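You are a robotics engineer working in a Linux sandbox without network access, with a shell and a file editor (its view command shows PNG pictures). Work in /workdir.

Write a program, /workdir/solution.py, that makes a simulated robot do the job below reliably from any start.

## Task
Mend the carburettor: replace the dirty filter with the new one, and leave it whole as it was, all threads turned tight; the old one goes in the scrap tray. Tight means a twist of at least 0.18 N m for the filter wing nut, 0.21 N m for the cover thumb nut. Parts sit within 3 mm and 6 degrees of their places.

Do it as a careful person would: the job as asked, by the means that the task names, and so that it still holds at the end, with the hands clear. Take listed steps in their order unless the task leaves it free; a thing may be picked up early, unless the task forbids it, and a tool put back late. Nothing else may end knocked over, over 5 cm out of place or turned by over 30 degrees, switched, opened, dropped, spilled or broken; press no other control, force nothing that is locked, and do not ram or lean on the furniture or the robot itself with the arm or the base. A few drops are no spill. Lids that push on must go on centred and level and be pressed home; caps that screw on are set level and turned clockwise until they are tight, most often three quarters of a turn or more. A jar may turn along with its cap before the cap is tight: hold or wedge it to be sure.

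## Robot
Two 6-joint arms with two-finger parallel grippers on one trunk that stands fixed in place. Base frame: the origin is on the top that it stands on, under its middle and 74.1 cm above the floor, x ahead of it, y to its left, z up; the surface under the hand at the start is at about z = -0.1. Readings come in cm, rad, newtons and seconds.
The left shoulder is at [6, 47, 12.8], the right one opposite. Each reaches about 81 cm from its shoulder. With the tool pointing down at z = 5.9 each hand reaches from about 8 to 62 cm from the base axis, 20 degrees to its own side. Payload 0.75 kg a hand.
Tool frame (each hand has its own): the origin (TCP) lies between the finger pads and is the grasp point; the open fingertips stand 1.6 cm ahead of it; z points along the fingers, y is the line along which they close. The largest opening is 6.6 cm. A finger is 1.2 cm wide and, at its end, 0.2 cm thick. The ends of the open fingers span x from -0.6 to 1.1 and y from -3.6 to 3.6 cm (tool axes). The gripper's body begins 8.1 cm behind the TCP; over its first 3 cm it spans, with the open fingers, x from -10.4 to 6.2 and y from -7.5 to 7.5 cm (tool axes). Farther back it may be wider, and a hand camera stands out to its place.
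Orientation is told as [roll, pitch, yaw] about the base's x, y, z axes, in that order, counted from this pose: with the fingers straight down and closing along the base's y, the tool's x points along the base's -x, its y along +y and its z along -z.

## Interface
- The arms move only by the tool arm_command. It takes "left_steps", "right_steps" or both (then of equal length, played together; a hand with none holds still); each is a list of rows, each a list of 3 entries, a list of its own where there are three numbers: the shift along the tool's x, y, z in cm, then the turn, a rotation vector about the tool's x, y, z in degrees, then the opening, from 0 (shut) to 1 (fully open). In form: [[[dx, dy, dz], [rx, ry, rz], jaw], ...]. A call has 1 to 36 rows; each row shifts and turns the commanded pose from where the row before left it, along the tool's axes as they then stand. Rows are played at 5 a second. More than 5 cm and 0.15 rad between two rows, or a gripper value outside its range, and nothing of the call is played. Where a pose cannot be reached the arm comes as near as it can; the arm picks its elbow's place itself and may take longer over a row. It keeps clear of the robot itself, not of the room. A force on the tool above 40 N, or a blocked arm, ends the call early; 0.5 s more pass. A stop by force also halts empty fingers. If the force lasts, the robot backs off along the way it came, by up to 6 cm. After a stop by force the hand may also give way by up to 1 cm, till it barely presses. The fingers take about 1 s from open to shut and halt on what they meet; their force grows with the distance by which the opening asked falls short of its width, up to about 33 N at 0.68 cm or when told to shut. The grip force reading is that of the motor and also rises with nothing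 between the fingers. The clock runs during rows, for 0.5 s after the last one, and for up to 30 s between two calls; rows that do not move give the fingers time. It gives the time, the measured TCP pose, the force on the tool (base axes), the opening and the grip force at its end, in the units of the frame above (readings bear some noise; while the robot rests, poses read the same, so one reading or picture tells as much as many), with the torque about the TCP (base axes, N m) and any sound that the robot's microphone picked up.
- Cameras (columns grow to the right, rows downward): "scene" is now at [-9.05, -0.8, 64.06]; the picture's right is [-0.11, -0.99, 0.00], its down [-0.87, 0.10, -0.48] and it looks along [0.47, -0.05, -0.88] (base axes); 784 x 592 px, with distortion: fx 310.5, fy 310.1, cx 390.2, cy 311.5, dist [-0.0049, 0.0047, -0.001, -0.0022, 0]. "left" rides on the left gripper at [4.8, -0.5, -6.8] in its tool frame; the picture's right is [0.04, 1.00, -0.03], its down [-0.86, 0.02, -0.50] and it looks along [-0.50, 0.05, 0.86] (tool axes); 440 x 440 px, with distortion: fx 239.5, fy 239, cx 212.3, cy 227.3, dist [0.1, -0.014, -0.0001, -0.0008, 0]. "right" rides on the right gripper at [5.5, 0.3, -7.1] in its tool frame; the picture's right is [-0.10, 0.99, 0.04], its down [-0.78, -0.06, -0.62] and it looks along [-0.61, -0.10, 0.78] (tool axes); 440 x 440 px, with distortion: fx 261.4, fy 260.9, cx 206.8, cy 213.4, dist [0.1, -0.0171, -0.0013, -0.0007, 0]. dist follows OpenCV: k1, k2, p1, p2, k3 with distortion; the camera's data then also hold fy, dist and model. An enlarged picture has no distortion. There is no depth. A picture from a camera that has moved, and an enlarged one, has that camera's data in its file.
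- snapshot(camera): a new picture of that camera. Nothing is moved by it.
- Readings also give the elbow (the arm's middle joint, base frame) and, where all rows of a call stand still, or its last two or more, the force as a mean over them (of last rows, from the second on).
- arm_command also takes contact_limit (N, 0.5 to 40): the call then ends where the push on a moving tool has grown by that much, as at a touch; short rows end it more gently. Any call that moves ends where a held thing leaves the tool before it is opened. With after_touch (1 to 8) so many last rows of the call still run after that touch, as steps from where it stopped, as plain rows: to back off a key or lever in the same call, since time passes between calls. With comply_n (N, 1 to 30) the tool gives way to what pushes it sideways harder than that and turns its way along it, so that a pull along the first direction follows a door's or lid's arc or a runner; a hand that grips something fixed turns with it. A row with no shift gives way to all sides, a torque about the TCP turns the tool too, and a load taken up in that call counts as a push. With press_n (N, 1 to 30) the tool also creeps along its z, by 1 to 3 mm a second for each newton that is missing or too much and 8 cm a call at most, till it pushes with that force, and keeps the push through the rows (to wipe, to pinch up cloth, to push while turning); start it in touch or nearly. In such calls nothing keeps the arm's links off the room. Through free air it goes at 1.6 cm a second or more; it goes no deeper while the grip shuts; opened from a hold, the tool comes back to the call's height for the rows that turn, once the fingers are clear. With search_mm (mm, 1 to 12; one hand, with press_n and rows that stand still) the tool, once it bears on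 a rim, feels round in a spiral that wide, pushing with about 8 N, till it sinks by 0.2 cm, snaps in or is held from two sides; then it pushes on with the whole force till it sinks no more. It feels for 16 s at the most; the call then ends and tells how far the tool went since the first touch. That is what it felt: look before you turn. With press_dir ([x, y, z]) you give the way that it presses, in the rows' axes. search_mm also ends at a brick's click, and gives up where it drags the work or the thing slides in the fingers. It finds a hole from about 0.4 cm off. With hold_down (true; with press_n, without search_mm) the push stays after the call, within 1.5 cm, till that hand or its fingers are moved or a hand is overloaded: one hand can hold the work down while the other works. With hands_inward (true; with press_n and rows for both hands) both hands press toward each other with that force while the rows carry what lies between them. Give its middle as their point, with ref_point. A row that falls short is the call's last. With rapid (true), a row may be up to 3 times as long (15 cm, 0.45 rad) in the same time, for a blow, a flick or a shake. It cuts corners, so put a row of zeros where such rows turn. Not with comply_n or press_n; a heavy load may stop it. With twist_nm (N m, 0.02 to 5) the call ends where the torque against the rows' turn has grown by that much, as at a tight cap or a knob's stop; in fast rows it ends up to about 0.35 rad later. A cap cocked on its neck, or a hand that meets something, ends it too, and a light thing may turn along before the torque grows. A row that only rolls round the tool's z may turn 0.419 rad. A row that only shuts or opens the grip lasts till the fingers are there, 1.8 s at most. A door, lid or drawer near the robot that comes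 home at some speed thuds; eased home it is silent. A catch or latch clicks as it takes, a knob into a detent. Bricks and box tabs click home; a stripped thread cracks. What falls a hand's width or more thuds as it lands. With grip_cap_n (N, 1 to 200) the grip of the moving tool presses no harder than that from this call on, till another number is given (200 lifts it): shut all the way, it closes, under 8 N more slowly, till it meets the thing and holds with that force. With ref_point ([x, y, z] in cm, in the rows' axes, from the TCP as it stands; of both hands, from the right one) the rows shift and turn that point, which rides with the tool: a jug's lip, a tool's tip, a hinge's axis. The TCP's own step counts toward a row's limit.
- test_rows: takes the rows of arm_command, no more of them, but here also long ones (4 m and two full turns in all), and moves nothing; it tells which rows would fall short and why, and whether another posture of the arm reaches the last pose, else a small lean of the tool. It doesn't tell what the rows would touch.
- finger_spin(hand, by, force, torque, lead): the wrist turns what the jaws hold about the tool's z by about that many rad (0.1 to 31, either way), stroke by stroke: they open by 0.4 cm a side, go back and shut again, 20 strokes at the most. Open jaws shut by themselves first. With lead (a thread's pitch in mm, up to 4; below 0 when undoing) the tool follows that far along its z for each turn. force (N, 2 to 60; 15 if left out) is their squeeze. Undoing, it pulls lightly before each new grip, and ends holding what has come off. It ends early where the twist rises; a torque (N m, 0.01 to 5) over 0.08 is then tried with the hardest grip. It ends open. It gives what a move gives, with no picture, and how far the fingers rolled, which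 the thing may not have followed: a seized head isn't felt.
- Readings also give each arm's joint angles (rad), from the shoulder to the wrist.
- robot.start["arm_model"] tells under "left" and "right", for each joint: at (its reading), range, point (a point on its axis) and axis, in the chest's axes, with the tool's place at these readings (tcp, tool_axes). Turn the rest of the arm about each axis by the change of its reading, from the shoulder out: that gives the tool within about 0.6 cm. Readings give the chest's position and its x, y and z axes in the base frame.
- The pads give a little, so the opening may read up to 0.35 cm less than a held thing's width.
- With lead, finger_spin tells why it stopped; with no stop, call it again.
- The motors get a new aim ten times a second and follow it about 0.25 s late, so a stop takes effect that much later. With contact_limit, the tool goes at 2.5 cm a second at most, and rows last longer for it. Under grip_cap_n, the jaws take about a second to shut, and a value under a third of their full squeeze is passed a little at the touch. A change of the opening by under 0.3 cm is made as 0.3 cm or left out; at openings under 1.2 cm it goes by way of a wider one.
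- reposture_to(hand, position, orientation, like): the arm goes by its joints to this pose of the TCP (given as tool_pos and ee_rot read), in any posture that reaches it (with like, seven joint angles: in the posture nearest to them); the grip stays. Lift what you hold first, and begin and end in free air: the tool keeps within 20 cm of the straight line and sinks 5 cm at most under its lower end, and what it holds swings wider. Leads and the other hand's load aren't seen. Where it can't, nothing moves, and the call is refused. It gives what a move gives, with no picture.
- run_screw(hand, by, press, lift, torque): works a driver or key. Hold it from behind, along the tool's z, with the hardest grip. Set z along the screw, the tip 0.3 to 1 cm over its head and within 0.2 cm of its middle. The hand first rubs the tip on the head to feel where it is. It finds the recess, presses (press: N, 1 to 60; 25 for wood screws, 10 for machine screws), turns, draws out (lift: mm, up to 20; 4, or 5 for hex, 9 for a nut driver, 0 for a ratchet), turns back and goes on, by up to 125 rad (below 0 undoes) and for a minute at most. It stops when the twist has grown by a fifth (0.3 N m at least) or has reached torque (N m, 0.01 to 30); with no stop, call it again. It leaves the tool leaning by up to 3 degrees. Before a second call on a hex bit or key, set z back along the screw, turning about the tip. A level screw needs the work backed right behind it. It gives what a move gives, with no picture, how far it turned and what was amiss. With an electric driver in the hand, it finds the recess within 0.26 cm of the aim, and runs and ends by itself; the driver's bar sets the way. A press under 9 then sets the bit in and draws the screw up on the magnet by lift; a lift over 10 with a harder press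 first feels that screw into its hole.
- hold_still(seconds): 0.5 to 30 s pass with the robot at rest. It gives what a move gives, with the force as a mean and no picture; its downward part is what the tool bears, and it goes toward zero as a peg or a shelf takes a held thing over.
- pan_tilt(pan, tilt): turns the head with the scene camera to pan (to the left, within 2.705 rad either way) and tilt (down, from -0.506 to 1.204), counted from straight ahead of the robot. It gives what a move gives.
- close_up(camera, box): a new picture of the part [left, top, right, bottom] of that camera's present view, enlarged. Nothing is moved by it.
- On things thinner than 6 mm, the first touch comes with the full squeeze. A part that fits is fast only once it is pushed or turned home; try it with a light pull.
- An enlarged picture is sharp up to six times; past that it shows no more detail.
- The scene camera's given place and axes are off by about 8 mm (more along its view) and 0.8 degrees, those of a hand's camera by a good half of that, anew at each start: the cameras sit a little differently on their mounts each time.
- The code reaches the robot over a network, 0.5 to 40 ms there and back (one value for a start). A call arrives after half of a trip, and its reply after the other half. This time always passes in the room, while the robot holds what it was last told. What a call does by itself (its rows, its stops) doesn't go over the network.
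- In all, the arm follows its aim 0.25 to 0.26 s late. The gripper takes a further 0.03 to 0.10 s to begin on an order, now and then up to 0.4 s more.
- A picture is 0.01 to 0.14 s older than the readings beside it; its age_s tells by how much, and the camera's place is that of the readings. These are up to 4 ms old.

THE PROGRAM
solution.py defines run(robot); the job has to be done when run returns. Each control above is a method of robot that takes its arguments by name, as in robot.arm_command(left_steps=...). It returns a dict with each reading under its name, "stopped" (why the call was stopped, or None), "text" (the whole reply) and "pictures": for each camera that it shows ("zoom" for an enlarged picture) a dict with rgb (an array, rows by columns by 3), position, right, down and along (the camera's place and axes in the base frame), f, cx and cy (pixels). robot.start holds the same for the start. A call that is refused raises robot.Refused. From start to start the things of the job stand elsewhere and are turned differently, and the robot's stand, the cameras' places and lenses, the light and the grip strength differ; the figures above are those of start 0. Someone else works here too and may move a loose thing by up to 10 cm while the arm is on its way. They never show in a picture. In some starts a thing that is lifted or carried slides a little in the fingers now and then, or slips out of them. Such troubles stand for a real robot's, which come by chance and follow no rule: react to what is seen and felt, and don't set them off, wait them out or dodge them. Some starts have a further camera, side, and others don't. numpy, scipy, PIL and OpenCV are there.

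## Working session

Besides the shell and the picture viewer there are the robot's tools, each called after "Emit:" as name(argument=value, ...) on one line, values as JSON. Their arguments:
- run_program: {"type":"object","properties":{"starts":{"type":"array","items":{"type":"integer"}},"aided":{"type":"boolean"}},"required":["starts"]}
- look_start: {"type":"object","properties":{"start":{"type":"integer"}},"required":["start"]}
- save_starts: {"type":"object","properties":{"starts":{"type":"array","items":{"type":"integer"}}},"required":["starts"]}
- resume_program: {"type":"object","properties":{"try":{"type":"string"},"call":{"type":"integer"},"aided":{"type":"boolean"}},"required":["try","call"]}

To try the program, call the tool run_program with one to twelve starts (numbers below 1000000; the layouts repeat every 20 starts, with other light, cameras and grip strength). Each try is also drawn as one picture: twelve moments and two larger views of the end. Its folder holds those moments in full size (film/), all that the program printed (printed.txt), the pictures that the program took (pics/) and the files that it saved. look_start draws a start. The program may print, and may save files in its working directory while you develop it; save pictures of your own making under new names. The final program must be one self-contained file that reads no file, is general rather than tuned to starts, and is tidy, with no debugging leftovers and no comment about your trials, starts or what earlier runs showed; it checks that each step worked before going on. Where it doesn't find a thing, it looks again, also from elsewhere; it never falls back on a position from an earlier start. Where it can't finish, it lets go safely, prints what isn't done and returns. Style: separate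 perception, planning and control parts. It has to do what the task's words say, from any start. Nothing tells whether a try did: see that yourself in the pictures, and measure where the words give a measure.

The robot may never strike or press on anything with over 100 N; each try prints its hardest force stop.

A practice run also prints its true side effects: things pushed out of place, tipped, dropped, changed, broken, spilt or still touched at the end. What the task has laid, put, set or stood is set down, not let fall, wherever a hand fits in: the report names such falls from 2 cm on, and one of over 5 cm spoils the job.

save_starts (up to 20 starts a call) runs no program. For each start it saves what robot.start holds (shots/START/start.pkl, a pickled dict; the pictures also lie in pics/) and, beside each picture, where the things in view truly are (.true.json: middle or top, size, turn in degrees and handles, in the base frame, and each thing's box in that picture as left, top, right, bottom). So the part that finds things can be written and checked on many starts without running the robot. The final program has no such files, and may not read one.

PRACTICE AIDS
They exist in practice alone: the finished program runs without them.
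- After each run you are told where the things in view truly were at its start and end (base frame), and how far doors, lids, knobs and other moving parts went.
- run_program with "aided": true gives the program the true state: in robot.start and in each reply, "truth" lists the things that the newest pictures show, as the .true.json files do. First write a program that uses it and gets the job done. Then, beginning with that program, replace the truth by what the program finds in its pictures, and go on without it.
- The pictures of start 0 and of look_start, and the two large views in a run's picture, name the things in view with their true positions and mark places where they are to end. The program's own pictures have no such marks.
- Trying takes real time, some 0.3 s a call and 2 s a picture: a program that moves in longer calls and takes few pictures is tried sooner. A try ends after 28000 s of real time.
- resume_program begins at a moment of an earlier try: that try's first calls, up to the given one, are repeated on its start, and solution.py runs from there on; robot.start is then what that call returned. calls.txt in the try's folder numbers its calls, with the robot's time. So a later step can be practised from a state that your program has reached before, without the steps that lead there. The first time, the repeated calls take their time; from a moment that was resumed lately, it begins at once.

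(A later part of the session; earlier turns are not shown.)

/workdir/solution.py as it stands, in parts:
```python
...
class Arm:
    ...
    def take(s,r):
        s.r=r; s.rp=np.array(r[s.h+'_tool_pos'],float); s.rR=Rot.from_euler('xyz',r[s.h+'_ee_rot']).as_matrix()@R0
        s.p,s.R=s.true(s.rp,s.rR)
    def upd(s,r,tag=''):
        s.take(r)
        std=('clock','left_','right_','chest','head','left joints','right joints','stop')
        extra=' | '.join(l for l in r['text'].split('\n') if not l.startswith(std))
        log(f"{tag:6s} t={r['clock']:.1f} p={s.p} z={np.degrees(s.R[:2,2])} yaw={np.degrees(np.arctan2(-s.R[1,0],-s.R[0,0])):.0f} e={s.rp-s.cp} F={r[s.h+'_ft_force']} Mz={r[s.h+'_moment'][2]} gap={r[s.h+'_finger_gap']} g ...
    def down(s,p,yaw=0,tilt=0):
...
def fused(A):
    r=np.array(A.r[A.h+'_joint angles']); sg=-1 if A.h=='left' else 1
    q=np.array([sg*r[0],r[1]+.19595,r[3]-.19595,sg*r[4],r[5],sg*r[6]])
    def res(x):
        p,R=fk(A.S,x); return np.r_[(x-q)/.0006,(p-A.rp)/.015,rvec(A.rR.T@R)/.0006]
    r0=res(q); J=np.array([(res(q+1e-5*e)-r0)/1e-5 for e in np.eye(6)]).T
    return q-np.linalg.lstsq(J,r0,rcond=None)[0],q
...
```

View /tmp/m.png

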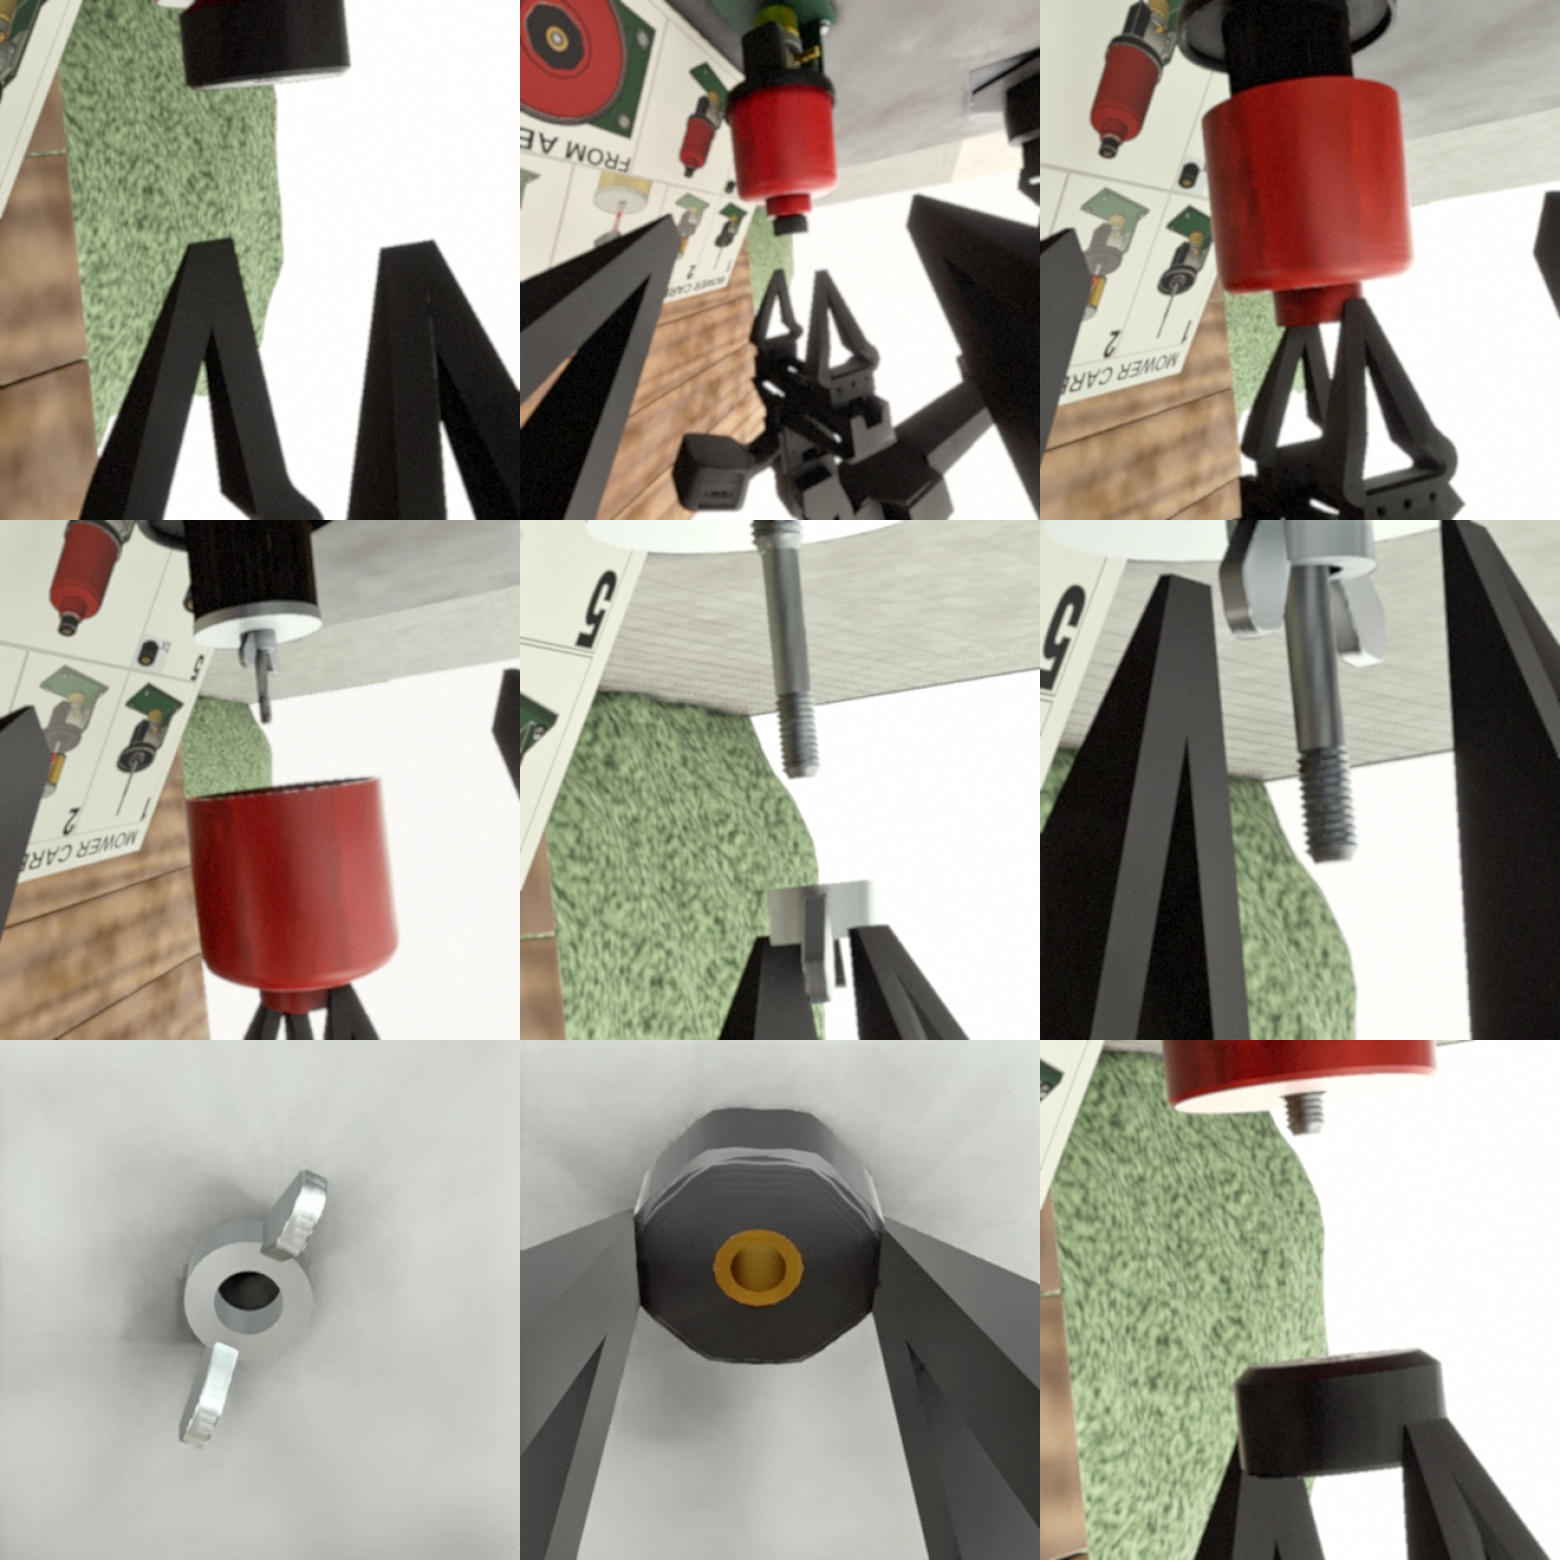

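```bash
cd /workdir && cat > src/00_head.py <<'E'
"""Change the air filter of a mower carburettor with a two-armed robot.

The file has five parts: models (the arms' kinematics and the things' shapes),
perception (shapes fitted to pictures, calibration of the arms), planning (clear
hand poses, routes and parking places), control (one arm's moves) and the job.
Lengths are in cm, angles in rad, poses are 4 x 4 matrices in the base frame.
"""
import itertools
from dataclasses import dataclass, field, replace

import cv2
import numpy as np
from scipy.optimize import least_squares
from scipy.spatial import ConvexHull
from scipy.spatial.transform import Rotation

DEG = np.pi / 180
UP = np.array([0.0, 0.0, 1.0])


class Trouble(Exception):
    """A step did not work."""


class Dropped(Trouble):
    """The held part has left the fingers."""


# ======================================================================================
# Models: poses and kinematics
# ======================================================================================

def pose(position=(0, 0, 0), turn=(0, 0, 0)):
    """The pose at a position, turned by a rotation vector."""
    matrix = np.eye(4)
    matrix[:3, :3] = cv2.Rodrigues(np.array(turn, float))[0]
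    matrix[:3, 3] = position
    return matrix


def about_y(angle):
    return pose(turn=(0, angle, 0))


def about_z(angle):
    return pose(turn=(0, 0, angle))


def inverse(matrix):
    return np.linalg.inv(matrix)


def apply(matrix, points):
    return np.asarray(points, float) @ matrix[:3, :3].T + matrix[:3, 3]


def turn_of(matrix):
    return Rotation.from_matrix(matrix[:3, :3]).as_rotvec()


def nudged(matrix, shift=(0, 0, 0), turn=(0, 0, 0)):
    """The pose shifted, and turned about its own origin, along the base's axes."""
    result = pose(turn=turn) @ matrix
    result[:3, 3] = matrix[:3, 3] + shift
    return result


def norm(vectors):
    return np.linalg.norm(vectors, axis=-1)


def bearing(vector):
    return np.arctan2(vector[1], vector[0])


def heading(angle):
    return np.array([np.cos(angle), np.sin(angle), 0.0])


def wrap(angle, period=2 * np.pi):
    return (angle + period / 2) % period - period / 2


def jacobian(function, x, step=1e-5):
    value = function(x)
    return np.array([(function(x + step * e) - value) / step for e in np.eye(len(x))]).T


class Kinematics:
    """One arm: nominal, as the robot reads it, and true, as calibrated."""

    UPPER_ARM, FOREARM, HAND = 30.585, 30.0, 20.0
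    ELBOW_CRANK = 0.196
    LOWEST = np.array([-2.9, -1.4, 0.24, -2.8, 0.25, -2.92])
    HIGHEST = np.array([2.9, 1.36, 2.7, 2.8, 2.17, 2.92])

    def __init__(self, shoulder):
        self.shoulder = shoulder
        self.offsets = np.zeros(6)
        self.shift = np.zeros(3)
        self.camera_error = np.eye(4)

    def nominal_pose(self, q):
        elbow = pose(self.shoulder, q[0] * UP) @ about_y(q[1])
        wrist = elbow @ pose(self.UPPER_ARM * UP, (0, q[2], 0)) @ pose(self.FOREARM * UP, q[3] * UP)
        return wrist @ about_y(q[4]) @ pose(self.HAND * UP, q[5] * UP)

    def nominal_joints(self, tool):
        a, b = self.UPPER_ARM, self.FOREARM
        wrist = tool[:3, 3] - self.HAND * tool[:3, 2] - self.shoulder
        span = np.clip(norm(wrist), 1.0, a + b - 1e-3)
        pitch = np.arccos(wrist[2] / norm(wrist)) - np.arccos((a * a + span ** 2 - b * b) / (2 * a * span))
        bend = np.arccos((span ** 2 - a * a - b * b) / (2 * a * b))
        m = (about_z(bearing(wrist)) @ about_y(pitch + bend)).T @ tool
        return np.array([bearing(wrist), pitch, bend, np.arctan2(m[1, 2], m[0, 2]),
                         np.arccos(np.clip(m[2, 2], -1, 1)), np.arctan2(m[2, 1], -m[2, 0])])

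    def true_pose(self, q):
        return pose(self.shift) @ self.nominal_pose(q + self.offsets)

    def true_joints(self, tool):
        return self.nominal_joints(pose(-self.shift) @ tool) - self.offsets

    def reaches(self, tool):
        q = self.true_joints(tool)
        return bool(np.all(q > self.LOWEST) and np.all(q < self.HIGHEST))

    def true_camera(self, q, given):
        """Where the hand's camera truly is when the robot gives its pose as `given`."""
        return self.true_pose(q) @ self.camera_error @ inverse(self.nominal_pose(q)) @ given
E
cat > /tmp/exp.py <<'E'
import pickle
np.set_printoptions(precision=2,suppress=True,linewidth=200)
LOG=open('log.txt','w')
def log(*a): print(*a,file=LOG,flush=True)
DOWN=about_y(np.pi)
class Arm:
    BAND=np.array([4,8,6,1.5,1,5])*1e-3
    NEAR=np.array([3,5,4,0,0,15])*1e-3
    def __init__(self,robot,name):
        self.robot,self.name=robot,name
        self.kin=Kinematics(np.array([6,47 if name=='left' else -47,12.8])); self.read(robot.start); self.aim=self.q.copy(); self.jaw=1
    def read(self,r):
        self.r=r; a=r[self.name+'_joint angles']; s=-1 if self.name=='left' else 1
        q=np.array([s*a[0],a[1]+.196,a[3]-.196,s*a[4],a[5],s*a[6]])
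        T=pose(r[self.name+'_tool_pos'],Rotation.from_euler('xyz',r[self.name+'_ee_rot']).as_rotvec())@DOWN
        def res(x):
            d=inverse(T)@self.kin.nominal_pose(x); return np.r_[x-q,d[:3,3]/25,turn_of(d)]
        self.q=q-np.linalg.lstsq(jacobian(res,q),res(q),rcond=None)[0]; self.T=self.kin.true_pose(self.q); self.F=np.array(r[self.name+'_ft_force'])
    def play(self,aims,still=0):
        rows=[]
        for a in aims:
            d=inverse(self.kin.nominal_pose(self.aim))@self.kin.nominal_pose(a); self.aim=a
            rows.append([d[:3,3].tolist(),(turn_of(d)/DEG).tolist(),self.jaw])
        rows+=[[[0,0,0],[0,0,0],self.jaw]]*still
        for i in range(0,len(rows),36): self.read(self.robot.arm_command(**{self.name+'_steps':rows[i:i+36]}))
        if self.r['stopped']: log(self.r['stopped'])
    def repost(self,T):
        r=self.robot.reposture_to(hand=self.name,position=T[:3,3].tolist(),orientation=Rotation.from_matrix((T@DOWN)[:3,:3]).as_euler('xyz').tolist())
        self.read(r); self.aim=self.kin.nominal_joints(T); log([l for l in r['text'].split('\n') if not l.startswith(('left_','right_'))],(self.aim-self.q)*1e3)
    def move(self,T,step=2.,still=0):
        d=inverse(self.T)@T; v=turn_of(d); n=int(max(1,np.ceil(norm(d[:3,3])/step),np.ceil(norm(v)/.1)))
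        qs=np.array([self.q]+[self.kin.true_joints(self.T@pose(d[:3,3]*t,v*t)) for t in np.arange(1,n+1)/n])
        lead=self.aim-self.q; aims=[]
        for a,b in zip(qs,qs[1:]):
            lead=np.clip(lead+4*(b-a),-self.BAND,self.BAND); aims.append(b+lead)
        self.play(aims,still)
    def settle(self,T,tol=.03,ztol=.1,still=0,gain=1,relax=1):
        goal=self.kin.true_joints(T); out=[]
        for i in range(15):
            e=T[:3,3]-self.T[:3,3]; out.append(f'{norm(e[:2])*10:.1f}/{e[2]*10:.1f}')
            if norm(e[:2])<tol and abs(e[2])<ztol: break
            J=jacobian(lambda q:self.kin.true_pose(q)[:3,3],self.q)
            dq=np.where(abs(goal-self.q)>self.NEAR,goal-self.q,0); dq[2:5]=0
            rest=e-J@dq
            if abs(rest[2])>.7*ztol: dq[2]=rest[2]/J[2,2]
            dq[3:5]=gain*np.linalg.solve(J[:2,3:5],(e-J@dq)[:2])
            s=np.sign(dq)*(abs(dq)>5e-4); lead=self.aim-self.q
            lead=np.where(s==0,lead*relax,s*np.maximum(s*lead,.6*self.BAND))
            self.play([self.q+dq+lead],still)
        log(i,f'tilt {np.arccos(min(1,T[:3,2]@self.T[:3,2]))/DEG:.2f}',' '.join(out)); return i
def down(A,p): return pose(p,bearing(np.array(p)-A.kin.shoulder)*UP)@DOWN
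def run(robot):
    A=Arm(robot,'left');B=Arm(robot,'right')
    B.repost(down(B,[30,-47,28])); A.repost(down(A,[30,47,28]))
    for arm in (A,B):
        q=arm.aim.copy(); L=[]
        for s in (1,-1,1,-1):
            arm.play([q+s*.02*t for t in (.5,1,1.5,2,2.25,2.5)]); L.append(arm.aim-arm.q); log((arm.aim-arm.q)*1e3,arm.F); arm.play([q+s*.025,q])
        log('bias',np.mean(L,0)*1e3,'band',(L[0]-L[1]+L[2]-L[3])/4*1e3)
    rng=np.random.default_rng(0)
    P=np.array([48,50,21.]); A.move(down(A,P))
    for i in range(4):
        A.move(down(A,P-[0,0,.2*(i+1)])); log('step',(A.aim-A.q)*1e3); A.play([],2); log('still',(A.aim-A.q)*1e3)
    for kw in (dict(),dict(still=2),dict(gain=.6),dict(gain=.6,relax=.5)):
        log(kw); n=[]
        for i in range(8):
            T=down(A,P+rng.normal(size=3)*1.5); A.move(T,step=.7); n.append(A.settle(T,**kw))
        log('mean',np.mean(n))
E
cat src/00_head.py /tmp/exp.py > solution.py
```

```text
(no output)
```

Emit:
run_program(starts=[0,6], aided=true)

```text
start 0: the program ran to its end; ended at 416 s after 461 calls; force stops 0; side effects: none; picture: runs/017_start0/film.png
truly, at the start (base frame, cm): new filter middle [17.5, 2.0, 2.8], turned 49.0 degrees; filter cover middle [30.7, 7.7, 13.3], turned -93.0 degrees; cover thumb nut middle [30.7, 7.7, 18.8], turned 178.0 degrees; scrap tray top [23.3, -22.6, 0.3], turned -91.0 degrees; leaflet middle [47.5, 7.2, 13.2], turned -96.0 degrees; scrap tray middle [23.3, -22.6, 1.5], turned -91.0 degrees
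truly, at the end (base frame, cm): new filter middle [17.5, 2.0, 2.8], turned 49.0 degrees; filter cover middle [30.7, 7.7, 13.3], turned -93.0 degrees; cover thumb nut middle [30.7, 7.7, 18.8], turned 178.0 degrees; scrap tray top [23.3, -22.6, 0.3], turned -91.0 degrees; scrap tray middle [23.3, -22.6, 1.5], turned -91.0 degrees

start 6: the program ran to its end; ended at 397 s after 435 calls; force stops 0; side effects: none; picture: runs/017_start6/film.png
truly, at the start (base frame, cm): new filter middle [32.5, -6.6, 2.4], turned -30.0 degrees; filter cover middle [22.9, 12.0, 12.9], turned -89.0 degrees; cover thumb nut middle [22.9, 12.0, 18.3], turned -89.0 degrees; scrap tray top [18.4, -17.0, -0.1], turned -94.0 degrees; scrap tray middle [18.4, -17.0, 1.1], turned -94.0 degrees; leaflet middle [49.9, 3.2, 12.8], turned -85.0 degrees
truly, at the end (base frame, cm): new filter middle [32.5, -6.6, 2.4], turned -30.0 degrees; filter cover middle [22.9, 12.0, 12.9], turned -89.0 degrees; cover thumb nut middle [22.9, 12.0, 18.3], turned -89.0 degrees; scrap tray top [18.4, -17.0, -0.1], turned -94.0 degrees; scrap tray middle [18.4, -17.0, 1.1], turned -94.0 degrees
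```

```bash
cd /workdir; cat runs/017_start0/log.txt | cut -c1-400; grep -E 'bias|mean' runs/017_start6/log.txt
```

```text
['clock: 1.9', 'chest position: [-0.01, -0.0, 12.8]', 'chest axes: [[1.0, 0.0, 0.0], [0.0, 1.0, 0.0], [0.0, 0.0, 1.0]]', 'head pan, tilt: [-0.115, 1.073]'] [ -7.57 -13.77   1.41   4.79  -3.94  -6.87]
['clock: 4.0', 'chest position: [-0.01, -0.0, 12.8]', 'chest axes: [[1.0, 0.0, 0.0], [0.0, 1.0, 0.0], [0.0, 0.0, 1.0]]', 'head pan, tilt: [-0.115, 1.073]'] [  8.51 -14.51  -1.86  -1.94  -2.82   7.59]
[ 2.77 -0.36 -2.27  4.55  4.1  -0.31] [ 1.3 -1.1  2. ]
[ -5.98  -7.41 -22.3   -2.75   1.28  -2.77] [-0.1  0.5 -2.7]
[ 3.11 -0.33 -4.41  4.26  4.16 -1.15] [ 0.6 -1.   2.5]
[ -3.35 -15.54 -11.6   -4.81  -9.36  -7.3 ] [-2.   1.2 -2.8]
bias [ -0.86  -5.91 -10.15   0.31   0.05  -2.88] band [3.8  5.57 6.81 4.09 4.08 2.15]
[10.19 -0.41 -2.69  0.97  4.26  4.  ] [ 1.  -1.5  2.4]
[ -6.32 -11.24 -20.5   -1.65  -3.47  -8.73] [-0.5  0.8 -3.7]
[ 7.81  4.3  -8.1   3.18  6.91  5.58] [ 1.1 -0.8  2.8]
[ -6.5   -9.83 -20.43  -0.8   -3.81  -2.76] [-0.9  1.5 -4.1]
bias [  1.29  -4.29 -12.93   0.42   0.97  -0.48] band [7.7  6.24 7.53 1.65 4.61 5.27]
step [  6.24 -16.34 -17.51   0.73   1.02  -1.89]
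still [  6.38 -16.33 -17.52   0.78   1.02  -1.82]
step [  5.96 -15.79 -11.24   1.75   3.     7.32]
still [  5.68 -15.81 -11.22   1.64   3.01   7.19]
step [  5.72 -15.82  -4.71   1.66  -1.54   7.2 ]
still [  5.27 -15.76  -8.38   1.5    0.42   6.98]
step [  3.64 -14.8  -14.7    1.6    7.81   5.17]
still [  3.44 -14.79 -14.38  -1.6    4.67   4.61]
{}
14 tilt 0.29 2.9/4.8 2.0/2.9 1.6/-0.5 0.3/-0.9 1.5/3.8 2.0/2.3 1.4/2.4 1.6/2.3 0.9/2.5 0.8/0.7 0.6/-0.1 0.6/-0.1 1.4/0.0 1.1/-0.3 0.5/-0.2
14 tilt 0.31 2.3/5.0 2.1/4.0 0.5/-0.0 0.5/-1.6 1.1/2.9 2.1/3.3 1.4/1.6 0.4/-0.8 1.8/4.4 2.5/4.2 1.0/0.5 1.4/-2.8 0.9/2.9 2.2/3.1 0.6/-0.1
12 tilt 0.15 1.5/9.8 0.5/7.3 0.6/2.4 0.5/-0.1 1.1/-1.3 1.0/2.7 2.4/2.7 0.9/2.1 0.7/-0.7 1.7/2.1 1.7/2.2 1.6/2.2 0.1/-0.5
14 tilt 0.29 1.3/10.8 3.4/3.3 1.6/-1.8 1.1/0.8 0.5/0.7 0.3/0.6 0.6/0.7 0.6/0.8 1.6/0.6 0.7/0.6 0.4/0.7 0.4/0.7 1.7/0.6 0.4/0.5 0.4/0.7
14 tilt 1.07 1.4/9.7 2.6/3.1 2.1/1.5 0.2/-1.8 2.2/3.4 2.0/6.8 1.2/3.4 1.5/1.6 1.7/2.5 1.7/2.5 2.1/1.6 0.8/-0.5 0.8/-0.6 1.2/-1.2 3.8/3.8
13 tilt 0.42 2.2/9.3 1.7/2.6 0.7/5.2 2.1/3.3 1.2/0.4 0.7/-0.4 1.6/-0.5 1.1/-1.0 2.8/2.7 2.3/2.7 0.8/1.8 1.1/0.7 0.6/-0.3 0.2/-0.9
14 tilt 0.30 2.1/10.4 1.6/3.7 0.6/5.5 0.9/-0.0 0.6/-1.3 0.2/6.5 0.2/6.5 1.0/4.1 0.7/-1.3 1.3/1.5 1.1/1.9 1.1/1.5 0.2/-1.3 1.1/2.5 1.5/2.6
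4 tilt 0.26 1.5/10.5 0.9/4.8 1.2/6.9 2.0/4.9 0.2/-0.6
mean 12.375
{'still': 2}
14 tilt 0.58 1.2/11.7 3.0/2.3 2.7/1.5 0.6/-0.8 2.0/2.6 2.7/7.1 1.9/0.7 0.6/7.1 2.5/6.4 0.4/-1.1 1.3/2.9 2.8/2.4 1.0/5.5 0.4/2.9 0.0/6.0
5 tilt 0.20 1.4/10.2 3.2/4.1 1.1/-0.8 2.4/3.2 1.5/3.1 0.1/-1.0
14 tilt 0.24 1.9/3.8 2.6/3.6 0.8/0.9 0.7/0.4 0.4/0.5 0.4/0.5 0.4/0.5 0.5/0.5 1.0/0.4 0.5/-0.4 0.6/-0.4 0.5/-0.4 0.5/-0.4 1.0/-0.5 0.8/-0.4
12 tilt 0.28 2.2/10.8 1.5/1.7 1.4/7.2 1.5/2.9 0.7/0.8 0.5/-0.9 2.1/1.8 1.7/1.8 0.7/1.8 0.1/1.4 0.8/-2.0 1.1/0.7 0.3/1.0
14 tilt 0.63 2.0/11.0 2.9/2.8 0.7/-0.8 0.6/2.8 1.5/2.8 1.6/1.2 1.1/-0.5 0.3/-2.1 1.7/3.2 1.1/3.3 0.9/3.5 0.6/2.1 0.6/-1.4 1.7/2.7 2.3/2.5
11 tilt 0.29 1.7/11.9 2.1/6.2 1.9/6.0 2.6/4.3 1.0/-1.3 1.4/3.3 2.3/1.5 0.5/-0.3 0.5/-0.2 0.4/-0.2 0.4/-0.2 0.1/-0.9
14 tilt 0.53 1.5/6.0 1.6/6.2 0.7/1.3 1.0/4.6 2.7/4.1 0.5/0.9 1.3/-1.1 3.0/2.1 1.5/2.1 0.7/1.8 0.3/0.1 0.4/-0.2 0.4/-0.2 0.4/-0.2 0.7/-0.4
14 tilt 0.65 1.0/12.2 3.0/3.1 0.3/-0.2 0.3/-0.2 0.3/-0.2 0.3/-0.2 0.3/-0.2 0.8/-0.5 0.3/-2.3 1.7/3.5 0.2/3.5 1.6/3.5 0.6/3.4 1.2/-1.7 0.8/4.7
mean 12.25
{'gain': 0.6}
14 tilt 0.57 2.8/11.9 1.5/10.2 2.3/-0.4 2.7/2.9 1.6/6.5 1.9/1.9 0.4/7.6 0.9/8.0 1.0/2.0 0.6/-1.4 1.9/3.5 1.9/3.4 0.6/0.4 0.9/-0.8 1.9/3.6
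9 tilt 0.31 2.8/10.5 1.3/4.5 0.8/0.0 0.5/-1.3 1.5/2.5 1.2/2.9 2.1/2.3 1.3/0.7 1.4/0.4 0.3/0.2
8 tilt 0.36 2.3/4.4 2.9/4.8 1.1/-0.0 1.7/-0.7 1.6/-0.8 2.1/2.9 2.6/3.1 0.7/1.4 0.1/0.7
14 tilt 0.34 3.2/10.7 2.1/3.4 1.0/5.9 0.9/3.4 1.0/2.1 1.1/-0.1 0.6/-0.9 4.1/4.9 1.5/5.4 1.4/2.1 1.5/8.2 1.9/8.0 0.6/1.7 0.6/-0.6 2.7/2.5
14 tilt 0.27 0.6/10.0 0.4/1.7 0.5/-0.9 2.4/3.5 1.9/2.9 0.3/2.7 1.3/-1.8 1.9/3.7 2.8/3.7 0.6/1.2 1.6/-1.9 1.5/1.8 0.4/1.9 0.9/1.8 0.7/1.6
14 tilt 0.12 2.5/4.6 2.3/4.9 1.5/-1.0 1.7/3.0 2.1/3.4 1.1/3.4 1.9/-0.1 0.3/4.1 0.7/4.2 1.1/3.1 0.6/1.2 1.0/-1.3 1.4/1.6 1.1/2.1 0.8/2.2
6 tilt 0.33 1.8/11.6 2.3/6.4 2.0/2.5 1.4/3.8 1.5/2.7 0.7/1.2 0.0/-0.6
14 tilt 0.16 1.4/9.9 2.4/2.5 1.2/1.8 0.6/-0.9 2.7/3.4 1.1/6.6 0.5/3.3 1.0/3.3 1.0/0.3 0.8/-0.2 0.8/-0.3 0.3/-0.2 0.3/-0.2 0.3/-0.2 0.3/-0.2
mean 11.625
{'gain': 0.6, 'relax': 0.5}
14 tilt 0.46 2.3/10.3 1.1/6.2 1.0/2.8 0.5/-1.4 1.0/2.9 0.8/2.4 0.4/2.6 0.9/3.6 0.3/3.7 0.4/2.5 0.8/2.4 0.3/-1.2 0.7/4.1 0.8/6.5 1.6/5.9
6 tilt 0.12 1.0/10.7 2.4/3.3 0.6/0.5 1.1/1.3 0.4/1.2 1.1/1.5 0.3/1.0
3 tilt 0.12 1.5/10.3 1.2/7.3 0.6/0.9 0.1/-0.3
14 tilt 0.81 1.6/11.1 2.7/3.7 0.4/0.9 0.6/-0.0 0.5/0.3 0.2/2.0 0.4/1.8 1.4/2.7 0.4/0.9 0.9/0.6 2.5/7.5 2.7/7.3 0.1/1.3 1.4/-1.4 2.6/3.1
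14 tilt 0.31 1.6/11.9 0.4/-1.0 1.7/2.9 1.8/2.8 1.4/2.4 0.9/0.8 0.9/1.1 1.2/6.1 1.8/4.4 0.4/3.1 1.4/1.1 1.4/1.1 1.2/-1.9 2.4/7.2 1.7/5.1
14 tilt 0.71 1.3/10.9 1.3/1.7 0.7/7.4 2.0/5.4 0.6/0.2 0.5/1.0 0.3/1.3 0.3/1.3 0.3/1.3 0.1/1.3 0.8/1.2 1.3/-1.1 1.8/7.5 1.5/7.5 1.2/0.8
13 tilt 0.45 1.0/11.0 3.0/3.8 0.4/0.8 1.0/0.4 0.9/0.3 1.4/3.8 1.7/3.5 0.8/0.8 1.9/7.8 1.8/6.1 0.8/-0.9 2.0/5.3 2.3/3.8 0.3/0.4
14 tilt 0.30 1.6/12.5 0.6/-0.5 0.6/-0.3 0.9/1.6 0.8/1.8 0.8/1.4 0.6/1.3 0.6/1.3 1.6/6.8 1.8/7.0 0.5/3.3 0.7/-0.6 0.6/-0.5 0.2/1.6 0.6/1.6
mean 11.5
bias [  1.87  -5.2  -11.76  -3.22   0.98   1.  ] band [ 8.03  2.81 12.91  1.43  0.55  4.45]
bias [  2.1   -4.43 -12.13  -0.93  -0.23   2.56] band [2.87 3.57 9.51 3.25 3.65 2.44]
mean 8.25
mean 11.75
mean 12.75
mean 12.0
```

```bash
cd /workdir && python - <<'E'
s=open('/tmp/exp.py').read()
s=s[:s.index('def run')]+'''
def run(robot):
    A=Arm(robot,'left');B=Arm(robot,'right')
    B.repost(down(B,[30,-47,28])); A.repost(down(A,[30,47,28]))
    rng=np.random.default_rng(0); L=[]
    def rec(tag): L.append((A.aim.copy(),A.q.copy(),A.F.copy(),np.array(A.r['left_moment']),tag))
    for P in ([30,50,28],[42,50,30],[48,50,21.],[56,50,22],[52,50,6],[40,50,5],[30,50,5]):
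        A.move(down(A,P)); rec(0)
        s=rng.choice([-1,1],6)
        for i in range(36):
            s=np.where(rng.random(6)<.12,-s,s)
            A.play([A.aim+s*np.array([2,4,4,2,2,3])*1e-3*rng.random(6)*2*(rng.random(6)<.7)]); rec(1)
    pickle.dump(L,open('log.pkl','wb'))
'''
open('/tmp/exp2.py','w').write(s)
E
cat src/00_head.py /tmp/exp2.py > solution.py
```

```text
(no output)
```

Emit:
run_program(starts=[0,6,7], aided=true)

```text
start 0: the program ran to its end; ended at 197 s after 261 calls; force stops 0; side effects: none; picture: runs/018_start0/film.png
truly, at the start (base frame, cm): new filter middle [17.5, 2.0, 2.8], turned 49.0 degrees; filter cover middle [30.7, 7.7, 13.3], turned -93.0 degrees; cover thumb nut middle [30.7, 7.7, 18.8], turned 178.0 degrees; scrap tray top [23.3, -22.6, 0.3], turned -91.0 degrees; leaflet middle [47.5, 7.2, 13.2], turned -96.0 degrees; scrap tray middle [23.3, -22.6, 1.5], turned -91.0 degrees
truly, at the end (base frame, cm): new filter middle [17.5, 2.0, 2.8], turned 49.0 degrees; filter cover middle [30.7, 7.7, 13.3], turned -93.0 degrees; cover thumb nut middle [30.7, 7.7, 18.8], turned 178.0 degrees; scrap tray top [23.3, -22.6, 0.3], turned -91.0 degrees; scrap tray middle [23.3, -22.6, 1.5], turned -91.0 degrees

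start 6: the program ran to its end; ended at 199 s after 261 calls; force stops 1, the hardest at 43 N; side effects: none; picture: runs/018_start6/film.png
truly, at the start (base frame, cm): new filter middle [32.5, -6.6, 2.4], turned -30.0 degrees; filter cover middle [22.9, 12.0, 12.9], turned -89.0 degrees; cover thumb nut middle [22.9, 12.0, 18.3], turned -89.0 degrees; scrap tray top [18.4, -17.0, -0.1], turned -94.0 degrees; scrap tray middle [18.4, -17.0, 1.1], turned -94.0 degrees; leaflet middle [49.9, 3.2, 12.8], turned -85.0 degrees
truly, at the end (base frame, cm): new filter middle [32.5, -6.6, 2.4], turned -30.0 degrees; filter cover middle [22.9, 12.0, 12.9], turned -89.0 degrees; cover thumb nut middle [22.9, 12.0, 18.3], turned -89.0 degrees; scrap tray top [18.4, -17.0, -0.1], turned -94.0 degrees; scrap tray middle [18.4, -17.0, 1.1], turned -94.0 degrees

start 7: the program ran to its end; ended at 206 s after 261 calls; force stops 0; side effects: none; picture: runs/018_start7/film.png
truly, at the start (base frame, cm): new filter middle [24.2, 3.3, 2.1], turned -90.0 degrees; filter cover middle [29.1, 12.2, 12.6], turned -83.0 degrees; cover thumb nut middle [29.1, 12.2, 18.1], turned 156.0 degrees; scrap tray top [27.5, -18.4, -0.4], turned -79.0 degrees; scrap tray middle [27.5, -18.4, 0.8], turned -79.0 degrees; leaflet middle [56.8, 2.7, 12.5], turned -89.0 degrees
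truly, at the end (base frame, cm): new filter middle [24.2, 3.3, 2.1], turned -90.0 degrees; filter cover middle [29.1, 12.2, 12.6], turned -83.0 degrees; cover thumb nut middle [29.1, 12.2, 18.1], turned 156.0 degrees; scrap tray top [27.5, -18.4, -0.4], turned -79.0 degrees; scrap tray middle [27.5, -18.4, 0.8], turned -79.0 degrees
```

```bash
cd /workdir; cat > dev/fric2.py <<'E'
exec(open('src/00_head.py').read())
import pickle
np.set_printoptions(precision=2,suppress=True,linewidth=200)
K=Kinematics(np.array([6,47,12.8]))
def eff(q,F,M):
    T=K.nominal_pose(q)
    J=jacobian(lambda x:np.r_[K.nominal_pose(x)[:3,3]/100,turn_of(K.nominal_pose(x)@inverse(T))],q)
    return -J.T@np.r_[F,M]
W=np.full((6*250,1800,3),255,np.uint8)
for s in (0,6,7):
    L=pickle.load(open(f'runs/018_start{s}/log.pkl','rb'))
    A=np.array([l[0] for l in L]);Q=np.array([l[1] for l in L]);E=np.array([eff(*l[1:4]) for l in L])
    for j in range(6):
        X=np.c_[(A-Q)[:,j]*1e3,np.ones(len(Q))]
        if j==1: X=np.c_[X[:,:1],np.sin(Q[:,1]),np.sin(Q[:,1]+Q[:,2])]
        if j==2: X=np.c_[X[:,:1],np.sin(Q[:,1]+Q[:,2])]
        c=np.linalg.lstsq(X,E[:,j],rcond=None)[0]; r=(E[:,j]-X@c)/c[0]
        lead=X@c/c[0]
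        print(s,j+1,f'K={c[0]*1e3:.0f} Nm/rad  -bias',c[1:]/c[0],f'resid {r.std():.2f} mrad; lead pct',np.percentile(lead,[1,20,80,99]),'eff',np.percentile(E[:,j],[1,20,80,99]))
        if s==6:
            for y in (-10,0,10): cv2.line(W,(0,j*250+125-y*7),(1800,j*250+125-y*7),(220,220,220))
            for D,col in((lead,(255,0,0)),(E[:,j]/c[0],(0,160,0)),(np.clip(np.r_[0,np.diff(Q[:,j])]*1e3,-17,17),(0,0,255))):
                pts=np.c_[5+np.arange(150)*12,j*250+125-D[:150]*7]
                cv2.polylines(W,[(pts*16).astype(np.int32)],False,col,1,cv2.LINE_AA,4)
cv2.imwrite('/tmp/a.png',W)
E
python dev/fric2.py
```

```text
0 1 K=36 Nm/rad  -bias [-0.22] resid 5.68 mrad; lead pct [-12.92  -5.66   3.49   8.2 ] eff [-0.65 -0.3   0.15  0.59]
0 2 K=121 Nm/rad  -bias [26.32  6.85] resid 9.24 mrad; lead pct [-15.78  -6.68  11.25  43.73] eff [-1.71 -0.56  0.6   9.38]
0 3 K=153 Nm/rad  -bias [13.92] resid 7.23 mrad; lead pct [-10.7   -2.92   8.73  27.96] eff [-2.11 -0.8   1.59  6.25]
0 4 K=41 Nm/rad  -bias [0.75] resid 3.76 mrad; lead pct [-11.78  -3.46   0.59   3.64] eff [-0.81 -0.19  0.09  0.28]
0 5 K=60 Nm/rad  -bias [4.82] resid 13.22 mrad; lead pct [-4.39  2.93  8.08 12.84] eff [-1.27 -0.28  0.94  2.63]
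0 6 K=12 Nm/rad  -bias [0.14] resid 5.14 mrad; lead pct [-11.25  -5.37   4.44  11.09] eff [-0.14 -0.09  0.08  0.17]
6 1 K=15 Nm/rad  -bias [-3.56] resid 16.30 mrad; lead pct [-22.85 -11.31  -2.04   6.46] eff [-0.8  -0.32  0.12  0.48]
6 2 K=12 Nm/rad  -bias [ 86.65 -24.07] resid 86.67 mrad; lead pct [-49.9  -17.46  39.12  74.3 ] eff [-1.65 -0.62  0.72  4.75]
6 3 K=-4 Nm/rad  -bias [-87.98] resid 378.95 mrad; lead pct [-148.32 -130.71  -93.88  -87.59] eff [-2.35 -0.95  1.5   3.51]
6 4 K=15 Nm/rad  -bias [-1.62] resid 11.06 mrad; lead pct [-14.81  -6.82  -1.41   1.25] eff [-0.63 -0.19  0.07  0.3 ]
6 5 K=7 Nm/rad  -bias [54.16] resid 126.46 mrad; lead pct [-6.38 20.53 55.53 60.12] eff [-1.33 -0.43  0.97  2.72]
6 6 K=3 Nm/rad  -bias [6.55] resid 26.00 mrad; lead pct [-28.57 -11.26   6.87  17.81] eff [-0.14 -0.08  0.06  0.14]
7 1 K=37 Nm/rad  -bias [0.46] resid 5.88 mrad; lead pct [-15.43  -5.36   3.14   7.61] eff [-1.01 -0.25  0.18  0.5 ]
7 2 K=85 Nm/rad  -bias [24.81  7.06] resid 10.57 mrad; lead pct [-12.58  -6.73  10.53  29.62] eff [-1.81 -0.66  0.67  5.73]
7 3 K=137 Nm/rad  -bias [13.86] resid 8.06 mrad; lead pct [-11.08  -4.36   9.34  18.74] eff [-2.37 -0.85  1.61  4.25]
7 4 K=14 Nm/rad  -bias [-1.12] resid 9.19 mrad; lead pct [-9.54 -5.22  0.07  3.02] eff [-0.37 -0.15  0.09  0.24]
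7 5 K=18 Nm/rad  -bias [14.94] resid 49.18 mrad; lead pct [10.08 13.7  18.75 24.88] eff [-1.29 -0.42  0.96  2.8 ]
7 6 K=7 Nm/rad  -bias [-1.38] resid 6.77 mrad; lead pct [-12.73  -6.21   2.72  10.14] eff [-0.13 -0.07  0.05  0.11]
```

View /tmp/a.png

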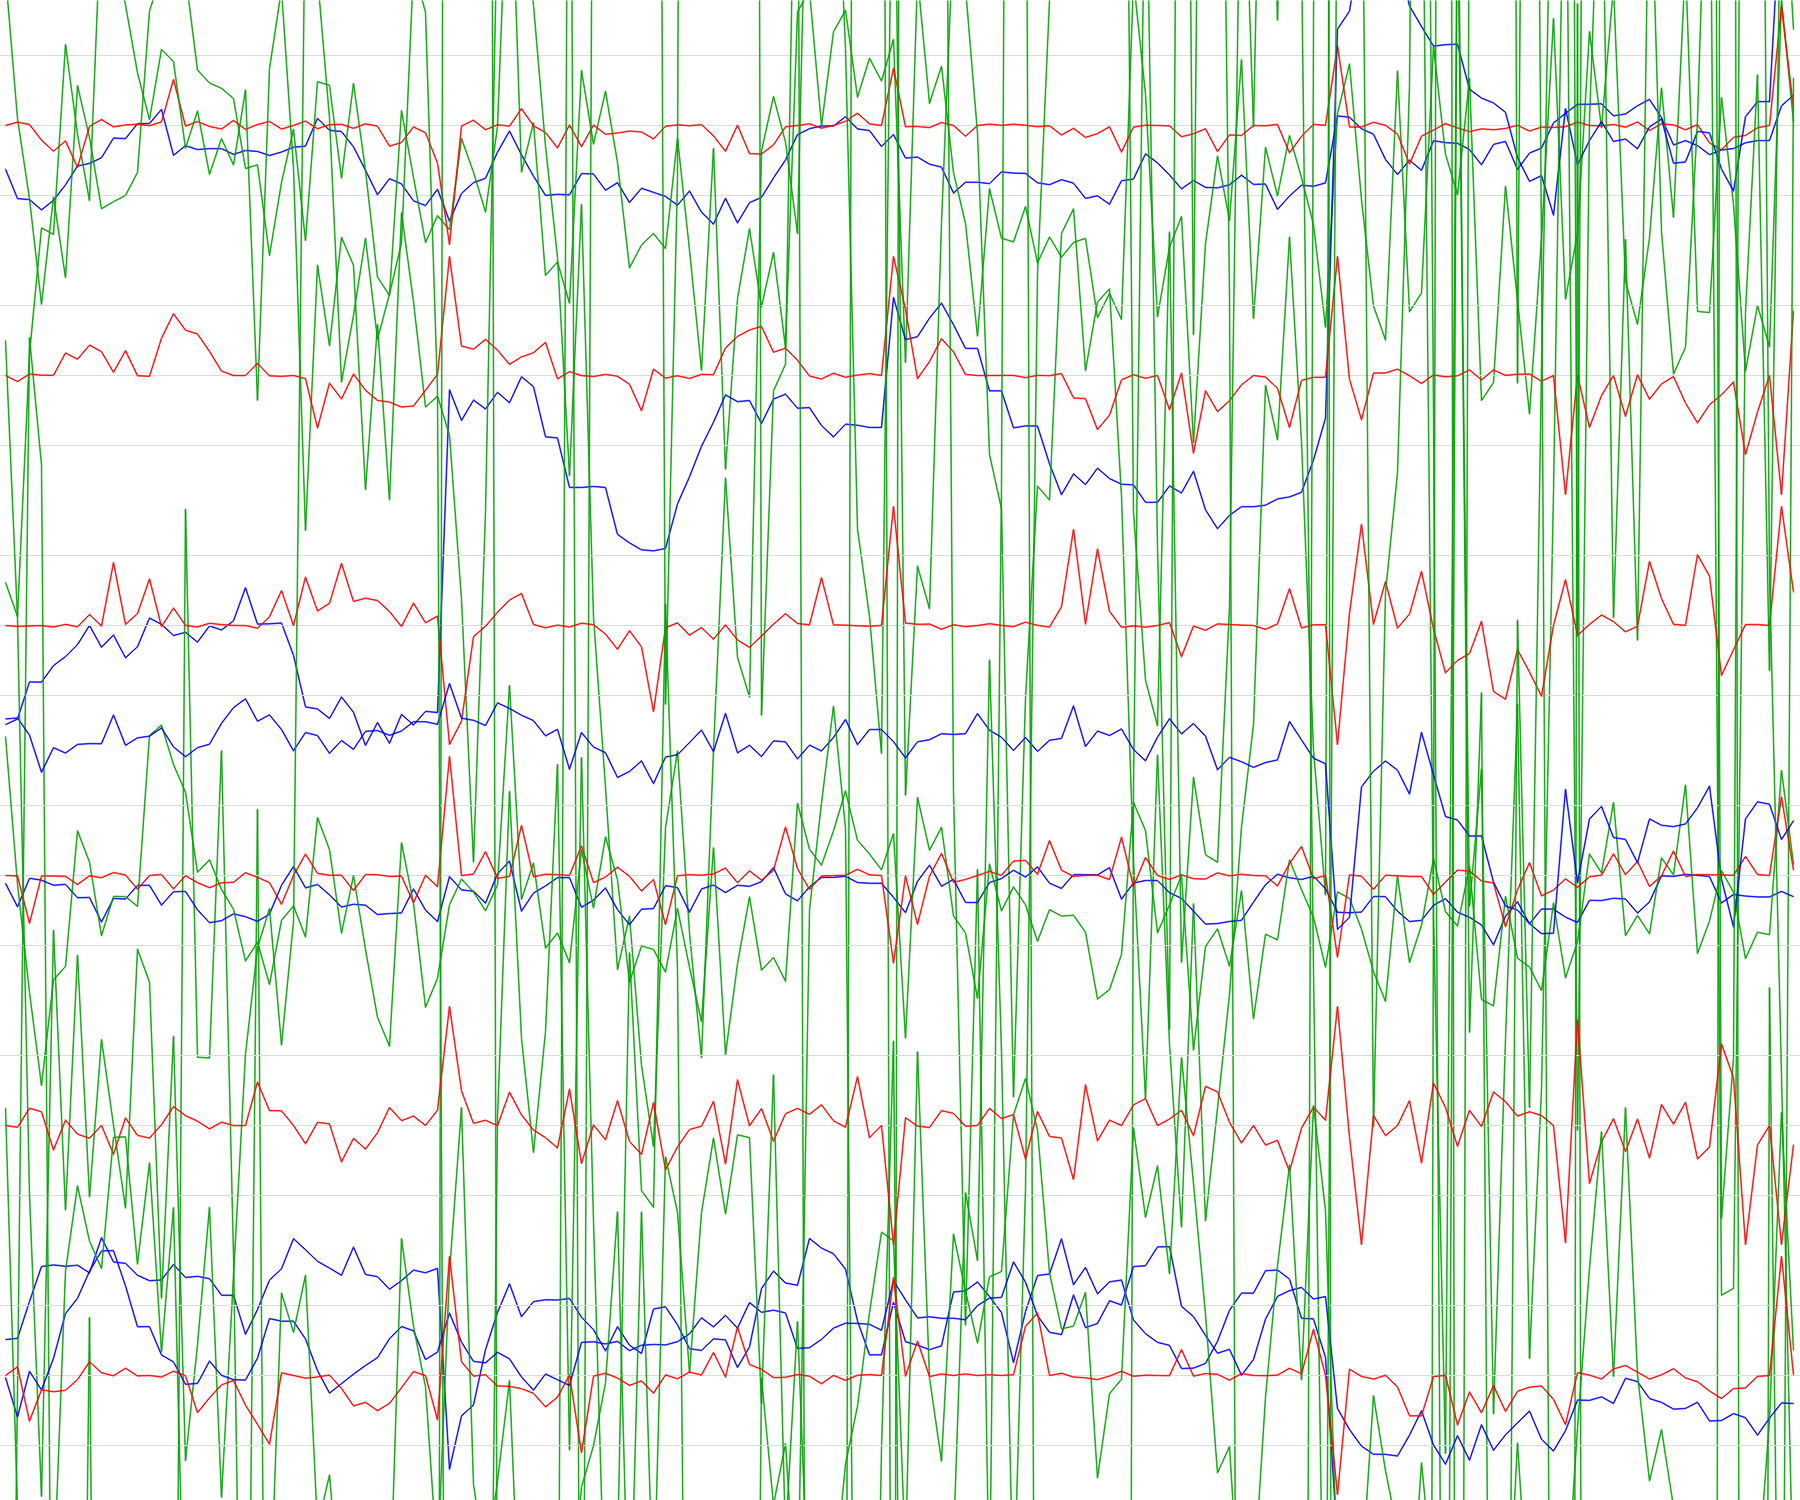

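```bash
cd /workdir; cat > dev/fric2.py <<'E'
exec(open('src/00_head.py').read())
import pickle
np.set_printoptions(precision=2,suppress=True,linewidth=200)
W=np.full((6*200,1800,3),255,np.uint8)
for s in (0,6,7):
    L=pickle.load(open(f'runs/018_start{s}/log.pkl','rb'))
    n=next((i for i,l in enumerate(L) if l[2][2]>8),len(L)); L=L[:n] if s==6 else [l for l in L if l[2][2]<6]
    A=np.array([l[0] for l in L]);Q=np.array([l[1] for l in L]); tag=np.array([l[4] for l in L])
    for j in range(6):
        d=np.r_[0,np.diff(Q[:,j])]*1e3; m=(abs(d)>1.2)&(tag==1); lead=(A-Q)[:,j]*1e3
        X=np.c_[np.sign(d),np.ones(len(Q))]
        if j==1: X=np.c_[X[:,:1],np.sin(Q[:,1]),np.sin(Q[:,1]+Q[:,2])]
        if j==2: X=np.c_[X[:,:1],np.sin(Q[:,1]+Q[:,2])]
        c=np.linalg.lstsq(X[m],lead[m],rcond=None)[0]; r=(lead-X@c)[m]; l0=lead-X[:,1:]@c[1:]
        print(s,n,j+1,'band',c[:1],'bias',c[1:],f'resid {r.std():.2f}','stuck max',np.percentile(abs(l0[~m]),[90,99]),'after big move',(l0*np.sign(d))[tag==0])
        if s==7:
            for y in (-10,0,10): cv2.line(W,(0,j*200+100-y*6),(1800,j*200+100-y*6),(220,220,220))
            for D,col in((l0,(255,0,0)),(np.clip(d,-15,15),(0,0,255))):
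                pts=np.c_[5+np.arange(150)*12,j*200+100-D[:150]*6]
                cv2.polylines(W,[(pts*16).astype(np.int32)],False,col,1,cv2.LINE_AA,4)
cv2.imwrite('/tmp/a.png',W)
E
python dev/fric2.py
```

```text
0 172 1 band [4.3] bias [-0.25] resid 2.54 stuck max [6.45 9.25] after big move [ 0.    4.3   8.69  6.84  2.88 -0.03  2.66]
0 172 2 band [8.3] bias [-14.66  -9.11] resid 3.14 stuck max [11.2 20.8] after big move [-0.   13.31  9.53 11.96 -5.67 17.67 14.48]
0 172 3 band [4.43] bias [-11.73] resid 4.54 stuck max [ 8.6 17.1] after big move [-0.   15.02  7.19  5.39 16.74 18.28 10.4 ]
0 172 4 band [-0.2] bias [-1.68] resid 1.72 stuck max [3.77 5.7 ] after big move [ 0.   -0.2   2.84  3.14  2.95 -2.02  3.2 ]
0 172 5 band [-0.7] bias [0.61] resid 3.30 stuck max [5.64 9.7 ] after big move [-0.    3.54  2.74 -3.85  6.25  8.78  1.5 ]
0 172 6 band [3.46] bias [-0.71] resid 3.01 stuck max [ 8.22 13.07] after big move [0.   7.95 9.27 5.35 2.5  5.92 1.84]
6 180 1 band [5.52] bias [0.78] resid 2.75 stuck max [ 7.99 10.51] after big move [-0.   10.89  1.48  4.14  5.58]
6 180 2 band [10.92] bias [ 30.98 -12.09] resid 12.46 stuck max [26.83 30.99] after big move [  0.     5.29  -0.11   5.13 -35.81]
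6 180 3 band [2.69] bias [-31.5] resid 23.65 stuck max [27.91 34.6 ] after big move [  0.     3.78  22.75  13.77 -29.96]
6 180 4 band [0.33] bias [-2.28] resid 2.92 stuck max [4.58 8.69] after big move [ 0.    3.73 -0.78  1.36  1.62]
6 180 5 band [-1.13] bias [-3.68] resid 7.16 stuck max [ 9.73 22.65] after big move [  0.    12.65  -4.34 -22.46   9.63]
6 180 6 band [3.6] bias [-5.15] resid 5.76 stuck max [11.59 16.88] after big move [-0.    7.52 12.12  6.12 -5.33]
7 177 1 band [4.24] bias [-0.42] resid 2.23 stuck max [7.28 8.67] after big move [0.   7.89 6.25 6.58 6.7  3.23 8.27]
7 177 2 band [7.79] bias [-12.44 -10.54] resid 3.30 stuck max [11.38 14.19] after big move [ -0.    11.51   6.24   8.98 -12.7   16.08  -0.42]
7 177 3 band [5.51] bias [-12.96] resid 4.86 stuck max [ 9.97 15.12] after big move [-0.   11.9  17.3   2.58  9.5  15.34  9.04]
7 177 4 band [-0.76] bias [-1.] resid 1.68 stuck max [4.81 7.59] after big move [ 0.    6.01  3.82  3.43  2.58  2.67 -4.21]
7 177 5 band [-0.65] bias [1.73] resid 3.05 stuck max [5.88 8.12] after big move [-0.    1.72  6.42  1.07  1.06  3.59  7.86]
7 177 6 band [2.74] bias [-0.36] resid 3.89 stuck max [ 9.47 13.03] after big move [ 0.    4.07  5.61  5.85  7.43  2.36 -2.34]
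```

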